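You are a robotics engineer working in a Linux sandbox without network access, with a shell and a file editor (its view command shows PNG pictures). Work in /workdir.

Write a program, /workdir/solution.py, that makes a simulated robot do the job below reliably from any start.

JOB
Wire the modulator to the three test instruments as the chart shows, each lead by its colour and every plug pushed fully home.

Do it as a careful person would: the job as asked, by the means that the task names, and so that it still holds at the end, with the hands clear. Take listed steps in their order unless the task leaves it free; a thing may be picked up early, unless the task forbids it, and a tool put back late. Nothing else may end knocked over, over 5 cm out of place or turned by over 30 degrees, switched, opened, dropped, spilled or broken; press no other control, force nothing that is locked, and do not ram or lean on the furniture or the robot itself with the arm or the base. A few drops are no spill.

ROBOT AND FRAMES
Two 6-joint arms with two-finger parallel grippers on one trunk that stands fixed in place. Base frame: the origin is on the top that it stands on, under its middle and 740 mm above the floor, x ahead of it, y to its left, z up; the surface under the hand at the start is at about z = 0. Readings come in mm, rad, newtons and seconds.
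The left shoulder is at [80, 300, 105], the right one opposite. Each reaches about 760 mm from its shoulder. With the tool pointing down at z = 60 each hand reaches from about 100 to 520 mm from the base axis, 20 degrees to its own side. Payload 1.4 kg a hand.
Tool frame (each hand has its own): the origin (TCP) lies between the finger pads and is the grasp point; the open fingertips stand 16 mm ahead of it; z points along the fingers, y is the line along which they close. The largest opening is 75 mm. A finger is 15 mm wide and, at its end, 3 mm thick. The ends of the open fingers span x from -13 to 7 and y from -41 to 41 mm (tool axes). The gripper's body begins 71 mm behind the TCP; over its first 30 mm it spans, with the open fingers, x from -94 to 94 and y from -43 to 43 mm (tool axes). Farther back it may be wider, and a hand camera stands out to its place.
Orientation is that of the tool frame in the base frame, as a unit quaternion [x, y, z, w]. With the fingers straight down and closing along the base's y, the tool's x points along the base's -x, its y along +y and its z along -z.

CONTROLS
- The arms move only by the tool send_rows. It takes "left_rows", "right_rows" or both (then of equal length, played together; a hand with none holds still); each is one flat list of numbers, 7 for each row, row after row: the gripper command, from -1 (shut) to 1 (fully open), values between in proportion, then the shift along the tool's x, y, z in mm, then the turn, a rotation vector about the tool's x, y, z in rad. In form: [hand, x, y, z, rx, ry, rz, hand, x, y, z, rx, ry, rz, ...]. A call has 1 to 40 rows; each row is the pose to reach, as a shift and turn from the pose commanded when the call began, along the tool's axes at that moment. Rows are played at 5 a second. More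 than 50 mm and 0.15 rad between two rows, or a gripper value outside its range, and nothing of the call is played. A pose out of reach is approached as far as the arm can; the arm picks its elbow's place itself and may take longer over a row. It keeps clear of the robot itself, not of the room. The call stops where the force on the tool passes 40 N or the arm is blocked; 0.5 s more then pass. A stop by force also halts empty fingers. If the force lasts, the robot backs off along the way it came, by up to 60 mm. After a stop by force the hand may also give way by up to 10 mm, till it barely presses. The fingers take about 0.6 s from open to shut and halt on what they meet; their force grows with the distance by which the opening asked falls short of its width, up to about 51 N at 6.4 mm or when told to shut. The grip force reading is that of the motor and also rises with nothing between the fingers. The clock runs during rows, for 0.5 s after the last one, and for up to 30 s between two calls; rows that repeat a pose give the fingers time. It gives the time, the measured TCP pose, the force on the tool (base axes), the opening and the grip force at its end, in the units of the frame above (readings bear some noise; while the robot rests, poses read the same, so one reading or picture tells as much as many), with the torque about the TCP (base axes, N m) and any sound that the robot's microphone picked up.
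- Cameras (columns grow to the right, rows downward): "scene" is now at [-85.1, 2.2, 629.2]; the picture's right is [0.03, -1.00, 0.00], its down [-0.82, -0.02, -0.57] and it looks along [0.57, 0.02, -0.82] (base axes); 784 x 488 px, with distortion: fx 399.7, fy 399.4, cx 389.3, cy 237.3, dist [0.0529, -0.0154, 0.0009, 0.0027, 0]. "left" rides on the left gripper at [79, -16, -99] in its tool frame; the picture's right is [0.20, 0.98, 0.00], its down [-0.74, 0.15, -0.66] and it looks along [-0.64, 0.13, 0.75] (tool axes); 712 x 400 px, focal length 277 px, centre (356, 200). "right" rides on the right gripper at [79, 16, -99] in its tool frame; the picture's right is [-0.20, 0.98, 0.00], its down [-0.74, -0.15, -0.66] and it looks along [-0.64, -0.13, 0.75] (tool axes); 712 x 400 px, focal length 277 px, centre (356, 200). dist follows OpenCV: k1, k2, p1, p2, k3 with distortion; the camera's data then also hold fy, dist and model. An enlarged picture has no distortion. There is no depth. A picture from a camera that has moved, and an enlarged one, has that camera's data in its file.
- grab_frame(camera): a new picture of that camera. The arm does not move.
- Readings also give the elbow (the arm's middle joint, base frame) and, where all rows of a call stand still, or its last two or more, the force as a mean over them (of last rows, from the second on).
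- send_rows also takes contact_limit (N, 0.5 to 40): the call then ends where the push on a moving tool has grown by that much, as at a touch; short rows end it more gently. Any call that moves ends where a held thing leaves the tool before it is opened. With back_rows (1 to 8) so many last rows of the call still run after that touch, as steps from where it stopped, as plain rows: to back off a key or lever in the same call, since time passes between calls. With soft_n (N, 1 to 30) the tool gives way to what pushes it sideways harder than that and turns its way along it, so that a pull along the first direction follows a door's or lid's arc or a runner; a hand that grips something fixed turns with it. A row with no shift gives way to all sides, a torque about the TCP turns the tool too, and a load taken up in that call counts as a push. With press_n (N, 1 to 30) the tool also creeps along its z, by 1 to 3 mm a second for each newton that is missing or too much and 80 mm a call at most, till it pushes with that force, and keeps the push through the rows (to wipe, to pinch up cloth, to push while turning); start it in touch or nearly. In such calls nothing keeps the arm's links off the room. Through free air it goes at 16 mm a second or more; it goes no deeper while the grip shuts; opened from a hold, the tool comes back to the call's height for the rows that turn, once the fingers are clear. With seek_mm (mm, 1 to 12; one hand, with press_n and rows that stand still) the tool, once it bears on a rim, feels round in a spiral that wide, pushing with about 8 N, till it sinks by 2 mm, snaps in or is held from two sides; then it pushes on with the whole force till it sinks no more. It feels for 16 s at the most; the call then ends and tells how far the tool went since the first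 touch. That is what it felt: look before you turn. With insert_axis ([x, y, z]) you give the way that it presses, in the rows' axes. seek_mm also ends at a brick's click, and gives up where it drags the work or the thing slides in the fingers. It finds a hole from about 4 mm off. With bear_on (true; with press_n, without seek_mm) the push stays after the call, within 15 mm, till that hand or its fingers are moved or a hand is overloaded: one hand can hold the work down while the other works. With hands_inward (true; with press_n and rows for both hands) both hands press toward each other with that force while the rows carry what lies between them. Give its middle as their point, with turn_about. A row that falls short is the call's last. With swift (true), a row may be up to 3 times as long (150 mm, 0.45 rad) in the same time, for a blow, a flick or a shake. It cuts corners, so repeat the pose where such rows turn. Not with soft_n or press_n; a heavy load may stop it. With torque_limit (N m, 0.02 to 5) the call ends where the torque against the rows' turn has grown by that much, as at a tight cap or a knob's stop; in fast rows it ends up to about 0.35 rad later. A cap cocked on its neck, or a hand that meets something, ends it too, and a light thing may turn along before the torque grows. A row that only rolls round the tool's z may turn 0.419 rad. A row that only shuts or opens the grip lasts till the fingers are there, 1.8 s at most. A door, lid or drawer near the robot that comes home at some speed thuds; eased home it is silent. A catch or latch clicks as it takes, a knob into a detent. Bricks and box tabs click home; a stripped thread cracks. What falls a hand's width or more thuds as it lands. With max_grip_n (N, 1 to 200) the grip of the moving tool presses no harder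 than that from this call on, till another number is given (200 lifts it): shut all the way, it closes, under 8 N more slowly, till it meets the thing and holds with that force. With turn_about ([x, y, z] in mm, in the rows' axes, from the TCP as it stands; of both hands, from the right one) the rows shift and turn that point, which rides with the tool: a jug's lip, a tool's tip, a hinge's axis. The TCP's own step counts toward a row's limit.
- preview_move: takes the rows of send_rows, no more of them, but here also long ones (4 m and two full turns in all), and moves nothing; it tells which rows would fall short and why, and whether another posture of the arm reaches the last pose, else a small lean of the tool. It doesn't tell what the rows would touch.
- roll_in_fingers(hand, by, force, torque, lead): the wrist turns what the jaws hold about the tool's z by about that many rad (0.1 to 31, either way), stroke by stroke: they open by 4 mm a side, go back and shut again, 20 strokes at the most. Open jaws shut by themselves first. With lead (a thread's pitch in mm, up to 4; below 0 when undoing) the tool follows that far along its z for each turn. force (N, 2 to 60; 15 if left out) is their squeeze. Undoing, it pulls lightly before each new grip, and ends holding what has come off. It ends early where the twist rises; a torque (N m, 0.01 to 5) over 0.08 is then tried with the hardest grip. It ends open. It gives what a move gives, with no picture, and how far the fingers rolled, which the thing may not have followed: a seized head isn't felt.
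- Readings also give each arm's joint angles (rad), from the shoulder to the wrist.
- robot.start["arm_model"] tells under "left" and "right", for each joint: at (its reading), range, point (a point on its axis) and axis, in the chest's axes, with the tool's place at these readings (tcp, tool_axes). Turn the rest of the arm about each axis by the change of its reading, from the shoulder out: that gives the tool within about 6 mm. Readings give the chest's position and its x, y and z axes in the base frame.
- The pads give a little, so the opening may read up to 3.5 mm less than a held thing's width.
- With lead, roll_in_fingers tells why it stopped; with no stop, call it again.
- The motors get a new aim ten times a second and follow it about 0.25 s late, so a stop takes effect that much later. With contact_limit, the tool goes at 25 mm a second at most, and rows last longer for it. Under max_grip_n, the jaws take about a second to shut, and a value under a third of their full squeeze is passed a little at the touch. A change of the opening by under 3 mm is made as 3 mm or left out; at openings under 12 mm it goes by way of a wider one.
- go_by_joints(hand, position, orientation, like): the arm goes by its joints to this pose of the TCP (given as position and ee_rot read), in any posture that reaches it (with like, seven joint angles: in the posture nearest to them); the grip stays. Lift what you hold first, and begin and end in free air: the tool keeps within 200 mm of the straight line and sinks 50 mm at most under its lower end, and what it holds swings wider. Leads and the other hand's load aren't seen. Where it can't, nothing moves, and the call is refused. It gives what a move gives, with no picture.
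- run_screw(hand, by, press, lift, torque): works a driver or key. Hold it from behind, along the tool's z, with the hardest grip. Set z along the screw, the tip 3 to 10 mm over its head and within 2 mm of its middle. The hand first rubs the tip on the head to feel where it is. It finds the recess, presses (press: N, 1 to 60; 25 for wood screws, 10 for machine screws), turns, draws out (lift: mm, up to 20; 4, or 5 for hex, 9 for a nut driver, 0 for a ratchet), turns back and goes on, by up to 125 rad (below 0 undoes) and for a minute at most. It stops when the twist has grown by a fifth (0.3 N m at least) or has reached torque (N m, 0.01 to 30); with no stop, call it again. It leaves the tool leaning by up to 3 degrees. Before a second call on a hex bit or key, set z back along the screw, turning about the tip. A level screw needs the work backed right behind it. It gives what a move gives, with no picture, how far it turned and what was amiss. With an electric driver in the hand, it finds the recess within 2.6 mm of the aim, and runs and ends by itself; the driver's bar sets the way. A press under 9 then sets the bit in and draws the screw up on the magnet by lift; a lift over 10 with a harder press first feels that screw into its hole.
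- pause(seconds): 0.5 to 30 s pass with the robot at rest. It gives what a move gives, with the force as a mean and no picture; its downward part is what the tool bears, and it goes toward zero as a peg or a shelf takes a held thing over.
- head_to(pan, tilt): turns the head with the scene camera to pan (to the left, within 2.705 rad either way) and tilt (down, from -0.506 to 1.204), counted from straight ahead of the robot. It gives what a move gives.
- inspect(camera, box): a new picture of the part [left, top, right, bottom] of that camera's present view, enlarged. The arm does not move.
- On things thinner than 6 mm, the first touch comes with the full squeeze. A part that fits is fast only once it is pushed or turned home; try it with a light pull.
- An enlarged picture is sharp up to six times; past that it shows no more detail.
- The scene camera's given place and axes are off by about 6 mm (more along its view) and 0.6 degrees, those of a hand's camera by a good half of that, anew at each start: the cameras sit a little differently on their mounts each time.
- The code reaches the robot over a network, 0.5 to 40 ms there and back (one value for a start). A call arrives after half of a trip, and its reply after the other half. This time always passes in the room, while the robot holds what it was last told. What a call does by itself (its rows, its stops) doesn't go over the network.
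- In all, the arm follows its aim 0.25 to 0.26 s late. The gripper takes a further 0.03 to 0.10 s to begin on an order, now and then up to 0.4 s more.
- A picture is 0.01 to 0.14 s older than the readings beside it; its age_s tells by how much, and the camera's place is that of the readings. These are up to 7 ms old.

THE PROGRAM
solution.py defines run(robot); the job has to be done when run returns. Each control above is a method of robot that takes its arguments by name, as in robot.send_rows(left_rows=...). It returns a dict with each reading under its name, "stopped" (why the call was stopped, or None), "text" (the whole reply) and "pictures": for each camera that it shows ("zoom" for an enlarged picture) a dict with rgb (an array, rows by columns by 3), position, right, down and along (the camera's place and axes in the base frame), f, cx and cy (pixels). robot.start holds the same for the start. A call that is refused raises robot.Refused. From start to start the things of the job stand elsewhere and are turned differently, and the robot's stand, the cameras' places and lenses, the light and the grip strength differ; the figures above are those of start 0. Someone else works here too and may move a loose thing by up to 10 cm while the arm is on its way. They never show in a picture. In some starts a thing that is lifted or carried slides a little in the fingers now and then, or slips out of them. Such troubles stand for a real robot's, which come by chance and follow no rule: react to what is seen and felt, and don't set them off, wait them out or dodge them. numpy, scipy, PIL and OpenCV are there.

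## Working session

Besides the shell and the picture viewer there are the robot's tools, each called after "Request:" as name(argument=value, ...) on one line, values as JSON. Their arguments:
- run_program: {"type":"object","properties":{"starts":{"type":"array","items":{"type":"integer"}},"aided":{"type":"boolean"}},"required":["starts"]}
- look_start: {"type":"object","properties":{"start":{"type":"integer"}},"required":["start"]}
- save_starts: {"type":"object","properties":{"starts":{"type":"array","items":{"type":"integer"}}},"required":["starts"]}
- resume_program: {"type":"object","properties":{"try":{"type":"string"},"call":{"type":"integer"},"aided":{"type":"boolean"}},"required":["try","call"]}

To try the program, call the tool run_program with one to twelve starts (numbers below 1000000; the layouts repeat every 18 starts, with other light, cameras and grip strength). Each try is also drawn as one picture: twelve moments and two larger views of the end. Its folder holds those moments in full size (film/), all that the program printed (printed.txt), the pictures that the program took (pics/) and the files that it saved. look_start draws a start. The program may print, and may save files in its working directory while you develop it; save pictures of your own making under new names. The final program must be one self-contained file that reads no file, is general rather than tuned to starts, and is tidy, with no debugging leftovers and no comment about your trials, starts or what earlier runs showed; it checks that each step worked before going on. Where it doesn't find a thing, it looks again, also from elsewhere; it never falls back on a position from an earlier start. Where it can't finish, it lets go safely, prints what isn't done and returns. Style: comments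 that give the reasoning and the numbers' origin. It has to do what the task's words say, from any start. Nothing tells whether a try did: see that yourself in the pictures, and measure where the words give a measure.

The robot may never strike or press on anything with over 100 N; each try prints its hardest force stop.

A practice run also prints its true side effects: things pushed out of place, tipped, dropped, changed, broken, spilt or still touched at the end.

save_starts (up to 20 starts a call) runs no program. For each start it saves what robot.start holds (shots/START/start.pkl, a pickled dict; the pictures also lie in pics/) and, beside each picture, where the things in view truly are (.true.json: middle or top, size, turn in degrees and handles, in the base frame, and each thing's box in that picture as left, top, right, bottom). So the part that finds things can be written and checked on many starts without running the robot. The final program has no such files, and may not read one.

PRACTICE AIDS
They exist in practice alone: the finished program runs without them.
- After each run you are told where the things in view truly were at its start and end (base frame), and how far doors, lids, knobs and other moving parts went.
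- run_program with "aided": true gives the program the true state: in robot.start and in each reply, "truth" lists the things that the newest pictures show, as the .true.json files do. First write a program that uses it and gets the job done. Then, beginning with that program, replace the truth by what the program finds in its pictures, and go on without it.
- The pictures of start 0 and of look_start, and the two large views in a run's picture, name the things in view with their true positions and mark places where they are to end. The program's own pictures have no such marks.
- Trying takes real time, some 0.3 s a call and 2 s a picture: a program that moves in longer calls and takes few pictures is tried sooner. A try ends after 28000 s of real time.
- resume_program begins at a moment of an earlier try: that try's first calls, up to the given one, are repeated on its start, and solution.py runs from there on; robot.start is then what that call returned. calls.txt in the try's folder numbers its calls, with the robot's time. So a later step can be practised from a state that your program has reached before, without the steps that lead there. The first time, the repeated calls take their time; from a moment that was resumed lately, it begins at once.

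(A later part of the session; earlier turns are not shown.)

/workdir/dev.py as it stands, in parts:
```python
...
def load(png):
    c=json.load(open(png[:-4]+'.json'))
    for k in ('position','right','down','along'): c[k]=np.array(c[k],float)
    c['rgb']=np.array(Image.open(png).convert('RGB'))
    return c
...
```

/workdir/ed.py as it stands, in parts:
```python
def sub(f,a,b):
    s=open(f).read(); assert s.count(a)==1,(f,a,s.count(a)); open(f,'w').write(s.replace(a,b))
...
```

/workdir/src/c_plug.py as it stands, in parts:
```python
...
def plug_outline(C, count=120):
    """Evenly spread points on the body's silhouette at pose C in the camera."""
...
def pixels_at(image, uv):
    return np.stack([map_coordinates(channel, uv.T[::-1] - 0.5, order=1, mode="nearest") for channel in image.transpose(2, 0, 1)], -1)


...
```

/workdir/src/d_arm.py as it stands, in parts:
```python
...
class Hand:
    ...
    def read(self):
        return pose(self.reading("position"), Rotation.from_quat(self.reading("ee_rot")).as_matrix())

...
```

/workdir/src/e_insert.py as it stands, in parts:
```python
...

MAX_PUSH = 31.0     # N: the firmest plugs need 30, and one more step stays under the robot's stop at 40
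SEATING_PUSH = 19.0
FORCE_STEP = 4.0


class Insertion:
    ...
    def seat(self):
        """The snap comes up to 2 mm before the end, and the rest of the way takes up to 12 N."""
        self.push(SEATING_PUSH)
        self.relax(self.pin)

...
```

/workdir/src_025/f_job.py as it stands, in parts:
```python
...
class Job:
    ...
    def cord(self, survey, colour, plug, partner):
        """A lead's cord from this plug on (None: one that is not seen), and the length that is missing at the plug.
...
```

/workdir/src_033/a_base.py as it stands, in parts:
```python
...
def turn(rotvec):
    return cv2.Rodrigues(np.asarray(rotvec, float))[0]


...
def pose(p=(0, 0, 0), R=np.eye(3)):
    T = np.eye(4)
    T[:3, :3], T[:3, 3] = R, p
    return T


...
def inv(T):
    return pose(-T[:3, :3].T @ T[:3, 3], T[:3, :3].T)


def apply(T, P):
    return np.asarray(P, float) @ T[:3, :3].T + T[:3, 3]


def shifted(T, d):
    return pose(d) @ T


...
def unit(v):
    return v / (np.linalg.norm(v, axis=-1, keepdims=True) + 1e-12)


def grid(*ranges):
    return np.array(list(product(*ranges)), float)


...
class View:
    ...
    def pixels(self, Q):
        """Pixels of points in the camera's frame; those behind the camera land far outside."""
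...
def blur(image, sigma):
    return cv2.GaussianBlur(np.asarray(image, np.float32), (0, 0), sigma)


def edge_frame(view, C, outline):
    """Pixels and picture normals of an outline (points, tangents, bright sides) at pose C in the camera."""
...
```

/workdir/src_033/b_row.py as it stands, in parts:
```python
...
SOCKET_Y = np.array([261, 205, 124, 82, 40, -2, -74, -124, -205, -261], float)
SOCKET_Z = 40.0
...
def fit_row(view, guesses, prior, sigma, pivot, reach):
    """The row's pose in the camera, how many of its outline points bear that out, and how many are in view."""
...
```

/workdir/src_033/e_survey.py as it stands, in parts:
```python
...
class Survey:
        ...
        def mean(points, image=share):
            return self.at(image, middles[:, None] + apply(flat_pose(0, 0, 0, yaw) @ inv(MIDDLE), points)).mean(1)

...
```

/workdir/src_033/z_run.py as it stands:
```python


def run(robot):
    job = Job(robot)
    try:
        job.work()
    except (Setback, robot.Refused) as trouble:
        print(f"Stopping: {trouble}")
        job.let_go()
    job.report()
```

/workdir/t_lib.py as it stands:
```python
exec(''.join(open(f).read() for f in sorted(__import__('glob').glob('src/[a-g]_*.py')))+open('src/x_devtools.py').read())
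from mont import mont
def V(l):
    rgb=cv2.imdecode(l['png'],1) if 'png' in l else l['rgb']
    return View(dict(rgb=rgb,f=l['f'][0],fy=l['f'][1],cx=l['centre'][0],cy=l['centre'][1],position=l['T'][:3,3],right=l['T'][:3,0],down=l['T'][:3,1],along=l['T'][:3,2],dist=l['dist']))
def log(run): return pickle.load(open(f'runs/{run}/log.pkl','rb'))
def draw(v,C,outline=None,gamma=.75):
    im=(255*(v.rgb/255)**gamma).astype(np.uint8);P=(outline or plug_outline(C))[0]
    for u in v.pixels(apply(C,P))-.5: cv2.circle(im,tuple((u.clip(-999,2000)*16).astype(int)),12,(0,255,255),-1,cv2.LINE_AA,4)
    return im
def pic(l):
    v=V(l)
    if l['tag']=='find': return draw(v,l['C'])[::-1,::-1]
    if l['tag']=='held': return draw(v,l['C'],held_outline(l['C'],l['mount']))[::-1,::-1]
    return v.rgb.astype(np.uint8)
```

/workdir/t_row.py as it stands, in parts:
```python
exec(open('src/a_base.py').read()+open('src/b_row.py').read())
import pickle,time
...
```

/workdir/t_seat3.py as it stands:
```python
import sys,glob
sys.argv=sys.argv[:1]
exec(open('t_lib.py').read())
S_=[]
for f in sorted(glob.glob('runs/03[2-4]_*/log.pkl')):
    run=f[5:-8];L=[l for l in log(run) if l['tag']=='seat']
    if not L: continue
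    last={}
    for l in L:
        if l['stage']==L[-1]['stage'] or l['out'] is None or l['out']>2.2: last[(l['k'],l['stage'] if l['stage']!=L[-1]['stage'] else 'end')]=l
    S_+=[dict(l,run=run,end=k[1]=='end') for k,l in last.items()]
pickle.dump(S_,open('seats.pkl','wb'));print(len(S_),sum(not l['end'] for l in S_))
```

View /workdir/runs/035_start115/film.png

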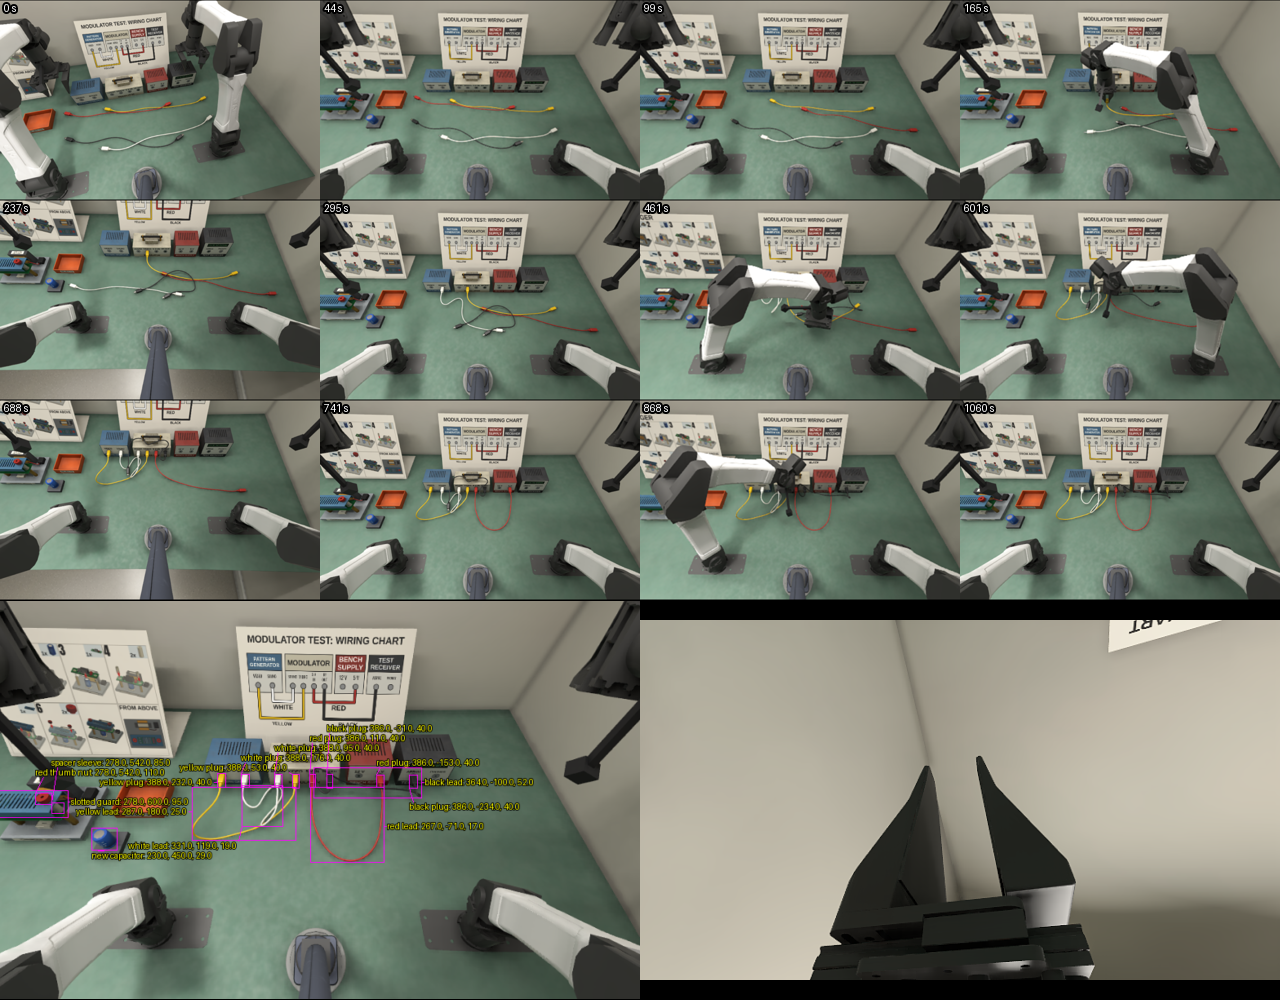

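```bash
cd /workdir; sed -i 's/03\[2-4\]_/03[2-5]_/' t_seat3.py; python t_seat3.py; cat > t_seat8.py <<'E'
import sys,glob
sys.argv=sys.argv[:1]
exec(open('t_lib.py').read())
from multiprocessing import Pool
S_=[l for l in pickle.load(open('seats.pkl','rb')) if l['k'] in (5,8)]
def one(l):
    view=V(l);row=l['row'];k=l['k']
    C, S = inv(view.T) @ row, pose((0, SOCKET_Y[k], SOCKET_Z))
    guesses = [shifted(C, d * unit(apply(C, S[:3, 3]))) for d in range(-24, 25, 6)]
    C = fit_row(view, guesses, None, (0.005,) * 3 + (5,) * 3, S[:3, 3], 12)[0] @ S
    image, outs, scores = np.log(blur(view.rgb, 0.7) + 10), np.arange(-0.5, 8, 0.1), []
    body=np.median(pixels_at(image, view.pixels(apply(C, grid(range(-12, -8), np.arange(-4, 5), (0,))))), 0)
    for P in (C @ pose(R=turn((roll, 0, 0))) for roll in np.arange(-0.7, 0.85, 0.1)):
        outline = plug_outline(P)
        uv, n = view.pixels(apply(P, outline[0] - outs[:, None, None] * (1, 0, 0))), edge_frame(view, P, outline)[1]
        a,b=pixels_at(image, uv + n),pixels_at(image, uv - n)
        st=[np.linalg.norm(a-b,axis=-1),np.linalg.norm(np.maximum(b-a,0),axis=-1),np.maximum(0,np.linalg.norm(b-body,axis=-1)-np.linalg.norm(a-body,axis=-1))]
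        scores.append([(s/(s+.14)).mean(0) for s in st])
    scores=np.max(scores,0)
    return outs[scores.argmax(1)],scores.max(1)
with Pool(2) as p: R=p.map(one,S_)
for l,r in zip(S_,R):
    if r[0].max()>.75: print(l['run'],l['k'],r[0],(100*r[1]).round())
print(np.percentile([r[0] for r in R],[5,25,50,75],axis=0))
E
python t_seat8.py
```

```text
311 5
032_start100 5 [1.8 1.8 3. ] [66. 60. 34.]
032_start104 5 [ 0.4 -0.5  1.1] [67. 56. 44.]
032_start105 8 [1.  0.8 0.7] [68. 56. 55.]
032_start108 5 [1.4 1.3 2.7] [66. 62. 44.]
032_start108 8 [ 0.4 -0.5  1.3] [71. 47. 52.]
032_start111 5 [3.  7.4 7.7] [62. 52. 40.]
032_start111 5 [0.7 0.7 1.2] [55. 48. 36.]
032_start111 8 [0.9 0.5 0.5] [74. 51. 60.]
032_start127 5 [-0.2 -0.2  1.3] [63. 48. 43.]
032_start127 8 [ 0.5 -0.5  0.9] [72. 43. 54.]
032_start137 5 [ 1.2  1.2 -0.5] [33. 27. 12.]
032_start20 5 [-0.  -0.1  1.6] [64. 59. 35.]
032_start20 8 [0.3 0.3 1.4] [70. 47. 52.]
032_start24 5 [-0.  -0.   1.3] [65. 62. 42.]
032_start24 8 [-0.1  0.1  1.2] [67. 49. 56.]
032_start29 5 [0.2 0.2 1.3] [63. 61. 41.]
032_start30 5 [-0.3 -0.   1.7] [57. 50. 34.]
033_start100 5 [0.3 0.3 1.5] [61. 54. 42.]
033_start100 8 [ 0.8 -0.5  0.8] [70. 53. 52.]
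033_start110 5 [-0.5  0.3  1.1] [57. 50. 34.]
033_start110 8 [0.8 0.7 0.4] [67. 46. 52.]
033_start112 5 [ 0.1 -0.   1.6] [69. 66. 44.]
033_start117 8 [1.1 1.1 2.2] [71. 54. 53.]
033_start117 5 [-0.1  0.3  1.5] [63. 56. 33.]
033_start121 5 [ 0.5 -0.5  1.4] [63. 52. 47.]
033_start121 8 [ 0.8 -0.2  1.5] [72. 47. 55.]
033_start124 5 [ 0.2 -0.5  1.2] [60. 51. 37.]
033_start124 8 [ 1.  -0.3  1.7] [70. 44. 54.]
033_start135 5 [-0.5  0.2  1.7] [65. 59. 40.]
033_start135 8 [-0.  -0.5  1.3] [67. 51. 52.]
033_start137 5 [1.  1.  7.9] [31. 25. 11.]
033_start30 8 [0.2 1.3 0.9] [71. 53. 54.]
033_start30 5 [-0.3 -0.5  1.6] [57. 49. 33.]
034_start101 5 [0.2 0.2 1.8] [68. 66. 31.]
034_start101 8 [ 0.1 -0.   1. ] [67. 52. 51.]
034_start102 8 [1.5 1.5 1.4] [73. 55. 63.]
034_start102 5 [-0.4  0.1  1.5] [66. 63. 42.]
034_start103 5 [-0.2 -0.5  1.2] [64. 50. 45.]
034_start106 5 [-0.1 -0.5  1.3] [60. 48. 36.]
034_start106 8 [0.3 1.2 0.6] [68. 42. 50.]
034_start119 5 [-0.3 -0.2  1.3] [61. 55. 41.]
034_start119 8 [ 0.2 -0.2  1.2] [69. 51. 50.]
034_start120 5 [-0.5  0.3  1.5] [61. 55. 40.]
034_start129 5 [0.5 0.2 1.5] [59. 47. 35.]
034_start129 8 [ 0.7 -0.5  1.2] [71. 44. 52.]
034_start135 5 [-0.2  0.9  0.3] [69. 60. 58.]
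034_start136 8 [-0.1 -0.5  1.3] [66. 51. 51.]
034_start136 5 [0.2 0.2 1.3] [64. 61. 42.]
034_start138 8 [1.4 1.4 0.3] [50. 40. 28.]
034_start138 5 [-0.4  0.1  1.6] [59. 53. 37.]
034_start139 5 [ 1.4 -0.5  3. ] [62. 57. 39.]
034_start139 8 [ 0.3 -0.5  1.6] [66. 47. 54.]
035_start107 8 [0.5 0.9 1.3] [70. 44. 53.]
035_start107 5 [-0.3  0.5  1.1] [63. 53. 43.]
035_start109 5 [ 1.6 -0.5  1.5] [58. 45. 29.]
035_start109 8 [ 0.3 -0.5  1.5] [69. 47. 51.]
035_start113 5 [-0.1 -0.   1.3] [56. 47. 27.]
035_start114 5 [0.2 0.2 1.5] [60. 58. 30.]
035_start114 8 [-0.  -0.   0.8] [64. 46. 52.]
035_start115 8 [1.2 1.1 7.9] [43. 33. 17.]
035_start115 5 [-0.   0.1  1.5] [58. 50. 32.]
035_start116 5 [-0.  -0.   1.3] [63. 61. 34.]
[[-0.4 -0.5 -0.1]
 [-0.  -0.2  0.5]
 [ 0.2  0.2  1.2]
 [ 0.6  0.5  1.5]]
```

```bash
cd /workdir; grep -B12 "The white plug: out of reach" runs/035_start114/out.txt | cut -c1-120; grep -h "hand out of reach" runs/035_start114/replies.txt runs/034_start102/replies.txt | sed 's/left_ee_rot[^|]*|//;s/left_//g' | cut -c1-560; grep -h -B14 "INSERTED False" runs/035_start109/out.txt runs/035_start113/out.txt | cut -c1-100
```

```text
     push [19.4  0.2  4.3] [-0.  -0.5  0.1] F [-17.1   1.  -10.5] # 135
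     push [19.9  0.3  4.7] [-0.4 -0.3 -0. ] F [-16.9  -1.7  -6.2] # 136
     pushed False [13.9 -0.2  0.5] [-0.3  1.8 -0.3] F [-0.1 -0.1  1.4] # 138
     INSERTED True [13.9 -1.4  0.9] [ 0.4 -0.1 -0.1] F [0.6 0.5 2.3] # 139
     open [365.6 275.8  52.3] [179.4  38.4 179.7] F [0.6 0.5 2.3] # 139
seats 0:0.8
loose y[ 333. -130.]/-75/0.98 w[208. 327.]/60/0.97 w[ 115. -128.]/-82/0.85 r[291.  27.]/88/0.98 r[ 335. -438.]/-68/0.84 
  cpu 3.4 # 164
== move white 0.97 left [208.4 327.3   7. ] [ 0.   0.  60.2] -> 1 # 164 t 158.8
   find [0.2 2.1 2.9] [-0.3 -0.7 -1.7] 0.86 # 166
   find [-0.7  0.8 -0.6] [0.4 1.7 0.5] 0.78 # 168
   picked [-0.4  3.3  2.5] [ 0.   0.  -1.2] 12.7 [-0.9 -2.1  4.3]
The white plug: out of reach
#174 send_rows {'rows': (19, [-1.0, -30.01, -146.2, -9.79, 0.44, 0.45, 0.94])} :: t: 177.7 | position: [181.0, 278.4, 40.6] |  contact_force: [0.5, 0.1, -2.2] | moment: [-0.06, 0.05, -0.04] | grip_width: 12.7 | grasp_force: 52.3 | joint angles: [0.733, -0.62, 0.0, 2.616, 1.236, 2.211, 1.813] | left hand out of reach, approached as far as the arm can: row 2 (row 2: the arm would meet the robot's body; short by 13.0 mm and 0.0 rad) | stops so far: 1
#317 send_rows {'rows': (5, [-1.0, 20.24, 0.14, -30.26, 0.0, 0.0, 0.0])} :: t: 362.9 | position: [247.9, -224.4, 29.1] |  contact_force: [2.9, -6.8, -0.2] | moment: [0.04, 0.04, 0.02] | grip_width: 12.8 | grasp_force: 52.7 | joint angles: [1.337, 0.92, 0.0, 0.942, 0.846, 2.142, 0.885] | left hand out of reach, approached as far as the arm can: row 3 (row 3: the arm would meet the robot's body; short by 7.0 mm and 0.0 rad)
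     sight [-3.7  1.2  1.1] [ 0.  -0.2  0.5] F [-2.7  0.4 -0.8] # 154
     sight [-5.1  0.6 -0.5] [ 0.  -0.2  0.3] F [1.2 0.5 0.6] # 156
     sight [-2.4 -0.1  0.8] [ 0.1 -0.2 -0. ] F [-3.  -0.6 -0.4] # 158
     sight [ 0.4 -0.4 -1.1] [ 0.1  0.3 -0.1] F [-2.7  1.   0.2] # 160
     sight [ 1.2 -0.5 -0.6] [ 0.1  0.6 -0.2] F [-7.2 -0.4  1.9] # 162
     sight [ 1.3 -0.5 -0.7] [-0.2  0.8 -0.2] F [-9.6 -0.6  6.7] # 164
     push [ 1.3 -0.5 -0.7] [-0.2  0.8 -0.2] F [-9.6 -0.6  6.7] # 164
     push [ 2.2 -0.6  0.1] [-0.2  0.2 -0.1] F [-9.2  0.1  7. ] # 165
     push [ 3.  -1.4  1. ] [-0.2 -0.1 -0.1] F [-13.1   0.5   6.2] # 166
     push [ 3.7 -0.6  1.3] [-0.1 -0.1  0.1] F [-20.8   1.1   7.5] # 167
     push [ 4.4 -0.5  1.8] [ 0.  -0.2  0.1] F [-26.7  -1.    9.7] # 168
     pushed False [ 5.1 -0.3  2. ] [-0.2 -0.1  0.2] F [-34.1  -0.8  11.4] # 169
     push [ 0.9 -2.7  0.5] [-0.   0.1 -0.4] F [3.5 0.  1. ] # 170
     comes away True [-12.2  -0.2  -7.3] [ 0.1  2.7 -0.3] F [ 0.9 -0.5 -0.4] # 171
     INSERTED False [-18.   -2.4  -0.4] [ 0.1  0.7 -0.6] F [3.1 0.7 0.8] # 172
--
     sight [ 4.5  0.5 -1.1] [ 0.2  0.5 -0.1] F [-4.2  2.3 -0.6] # 268
     sight [ 5.5  0.4 -1.2] [ 0.3  0.7 -0.3] F [-4.2 -1.5  5.8] # 270
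     sight [ 5.8  0.4 -1.2] [ 0.4  1.  -0.3] F [-8.9  3.6  3.4] # 272
     push [ 5.8  0.4 -1.2] [ 0.4  1.  -0.3] F [-8.9  3.6  3.4] # 272
     push [8.5 0.8 0. ] [ 0.2  0.1 -0.4] F [-3.3 -0.1  0.9] # 273
     push [10.   1.5  0.3] [ 0.5 -0.2 -0.3] F [-15.9   3.7   4.7] # 274
     push [11.5  1.7  0.9] [ 0.6 -0.3 -0.2] F [-19.1   4.1   3.9] # 275
     push [13.   2.4  1. ] [ 0.9 -0.2 -0.2] F [-24.3   5.5   5.6] # 276
     push [14.7  2.8  1.4] [ 1.1 -0.3 -0.2] F [-28.    3.9   9.5] # 277
     pushed False [15.8  3.3  1.3] [ 0.9 -0.1 -0.3] F [-32.7   4.1  10.3] # 278
     push [ 9.2 -2.2 -1.5] [ 0.   1.2 -0.9] F [ 0.4  0.5 -2.1] # 279
     push [ 8.  -2.9 -0.8] [-0.5  0.2 -0.3] F [10.2 -2.6 -4.1] # 280
     push [ 7.1 -3.1 -0.7] [-0.8 -0.1  0.2] F [12.4 -3.1 -4.2] # 281
     comes away True [-8.1  3.1 -8.3] [ 0.7  3.1 -0.5] F [ 1.3 -0.1  0.5] # 282
     INSERTED False [-18.7  -2.6  -0. ] [ 0.2  0.9 -0.7] F [ 2.1 -2.1  0. ] # 283
```

```bash
cd /workdir; grep -B22 "The white plug: out of reach" runs/035_start114/out.txt | head -13 | cut -c1-120; grep -c "stopped in row" runs/035_*/replies.txt; grep -h "stopped in row" runs/035_*/replies.txt | sed 's/[a-z]*_ee_rot[^|]*|//;s/left_//g;s/right_//g;s/grip_width.*joint/joint/' | cut -c1-420
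```

```text
     sight [-2.5 -0.1 -0.1] [ 0.1  0.1 -0. ] F [-2.7  1.3 -0.9] # 124
     sight [ 1.1 -0.5  1. ] [ 0.1 -0.1 -0.1] F [-2.2  0.7 -1.4] # 126
     sight [ 2.7 -0.1 -0.5] [ 0.3  0.3 -0. ] F [-6.   0.6  1.9] # 128
     sight [ 2.7 -0.  -0.6] [0.1 0.7 0. ] F [-8.2 -0.7  7.1] # 130
     push [ 2.7 -0.  -0.6] [0.1 0.7 0. ] F [-8.2 -0.7  7.1] # 130
     push [ 3.4 -0.7  0.4] [ 0.   0.3 -0. ] F [-9.8  0.8  3.9] # 131
     push [ 9.2 -0.7  2.2] [-0.1 -0.9  0.2] F [-4.5 -0.6 -3.6] # 132
     push [13.2 -0.1  2.7] [-0.1 -0.4  0.2] F [-7.5 -0.1  2.4] # 133
     pushed True [18.4  0.5  3.3] [-0.1 -0.8  0.3] F [-16.6  -0.9  -3.6] # 134 heard: snap
     push [18.4  0.5  3.3] [-0.1 -0.8  0.3] F [-16.6  -0.9  -3.6] # 134 heard: snap
     push [19.4  0.2  4.3] [-0.  -0.5  0.1] F [-17.1   1.  -10.5] # 135
     push [19.9  0.3  4.7] [-0.4 -0.3 -0. ] F [-16.9  -1.7  -6.2] # 136
     pushed False [13.9 -0.2  0.5] [-0.3  1.8 -0.3] F [-0.1 -0.1  1.4] # 138
runs/035_start107/replies.txt:0
runs/035_start109/replies.txt:0
runs/035_start113/replies.txt:0
runs/035_start114/replies.txt:2
runs/035_start115/replies.txt:1
runs/035_start116/replies.txt:0
#137 send_rows {'rows': (3, [-1.0, -17.17, 0.0, 2.42, -0.0, -0.06, 0.0])} :: t: 150.7 | position: [373.3, 281.0, 60.3] |  contact_force: [1.5, 0.0, -2.1] | moment: [-0.02, 0.11, -0.02] | joint angles: [0.047, -0.239, 0.0, 2.407, 0.279, 1.559, 0.047] | stops so far: 1 | stopped in row 3 (left hand): the arm was blocked; the commanded pose is now the measured one
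#244 send_rows {'rows': (3, [-1.0, -16.59, -1.31, 2.57, 0.0, -0.06, -0.01])} :: t: 230.3 | position: [370.7, 222.8, 59.5] |  contact_force: [0.5, -2.3, -0.5] | moment: [0.04, 0.08, 0.0] | joint angles: [0.283, -0.215, 0.0, 2.396, 0.264, 1.707, 0.234] | stops so far: 2 | stopped in row 3 (left hand): the arm was blocked; the commanded pose is now the measured one
#274 send_rows {'rows': (3, [-1.0, -14.93, -2.36, 3.42, 0.0, -0.05, -0.01])} :: t: 280.8 | position: [369.8, 171.6, 60.5] |  contact_force: [3.2, -0.8, -6.1] | moment: [0.04, 0.17, 0.0] | joint angles: [0.469, -0.129, 0.0, 2.314, 0.298, 1.819, 0.361] | stops so far: 1 | stopped in row 3 (left hand): the arm was blocked; the commanded pose is now the measured one
```

```bash
cd /workdir; python - <<'E'
exec(open('ed.py').read())
sub('src/e_insert.py','SEATING_PUSH = 19.0\nFORCE_STEP = 4.0\n','SEATING_PUSH = 16.0     # after the snap the plug slides under 12 N; the rest allows for the joints\' friction\nFORCE_STEP = 4.0\n')
sub('src/e_insert.py','MAX_PUSH = 31.0     # N','MAX_PUSH = 31.0         # N')
sub('src/e_insert.py','"""The snap comes up to 2 mm before the end, and the rest of the way takes up to 12 N."""','"""The snap comes up to 2 mm before the plug is fully home."""')
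s=open('src/a_base.py').read()
open('src/a_base.py','w').write('''"""Wire the modulator to the three test instruments as the chart shows.

The head's camera finds the row of instruments, reads the chart and surveys the leads on the mat. One move
is then chosen and made: a plug goes to its socket, or, where it cannot be taken there from how it lies, it
is first laid elsewhere or drawn out by its cord. Since the leads drag each other about, the mat and the
seated plugs are looked at afresh after every move.

The arms are soft and their readings are off by more than a socket is wide, so each hand's camera measures
the plug before and after the grasp, and steers the pin by the instruments' fronts.
"""

'''+s)
E
cat src/[a-g]_*.py src/z_run.py > solution.py; python -m pyflakes solution.py 2>&1 | head; python - <<'E'
import ast,re
s=open('/workdir/solution.py').read();t=ast.parse(s)
names=[n.name for n in ast.walk(t) if isinstance(n,(ast.FunctionDef,ast.ClassDef))]+[x.id for n in t.body if isinstance(n,ast.Assign) for tg in n.targets for x in ast.walk(tg) if isinstance(x,ast.Name)]
print([n for n in set(names) if len(re.findall(r'\b'+n+r'\b',s))<2], len(s.split('\n')), max(map(len,s.split('\n'))))
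print(re.findall(r'.*(?:DBG|open\(|pickle|truth|start \d|trial).*',s))
E
cp -r src src_036
```

```text
python3.13: No module named pyflakes
[] 1704 147
[]
```

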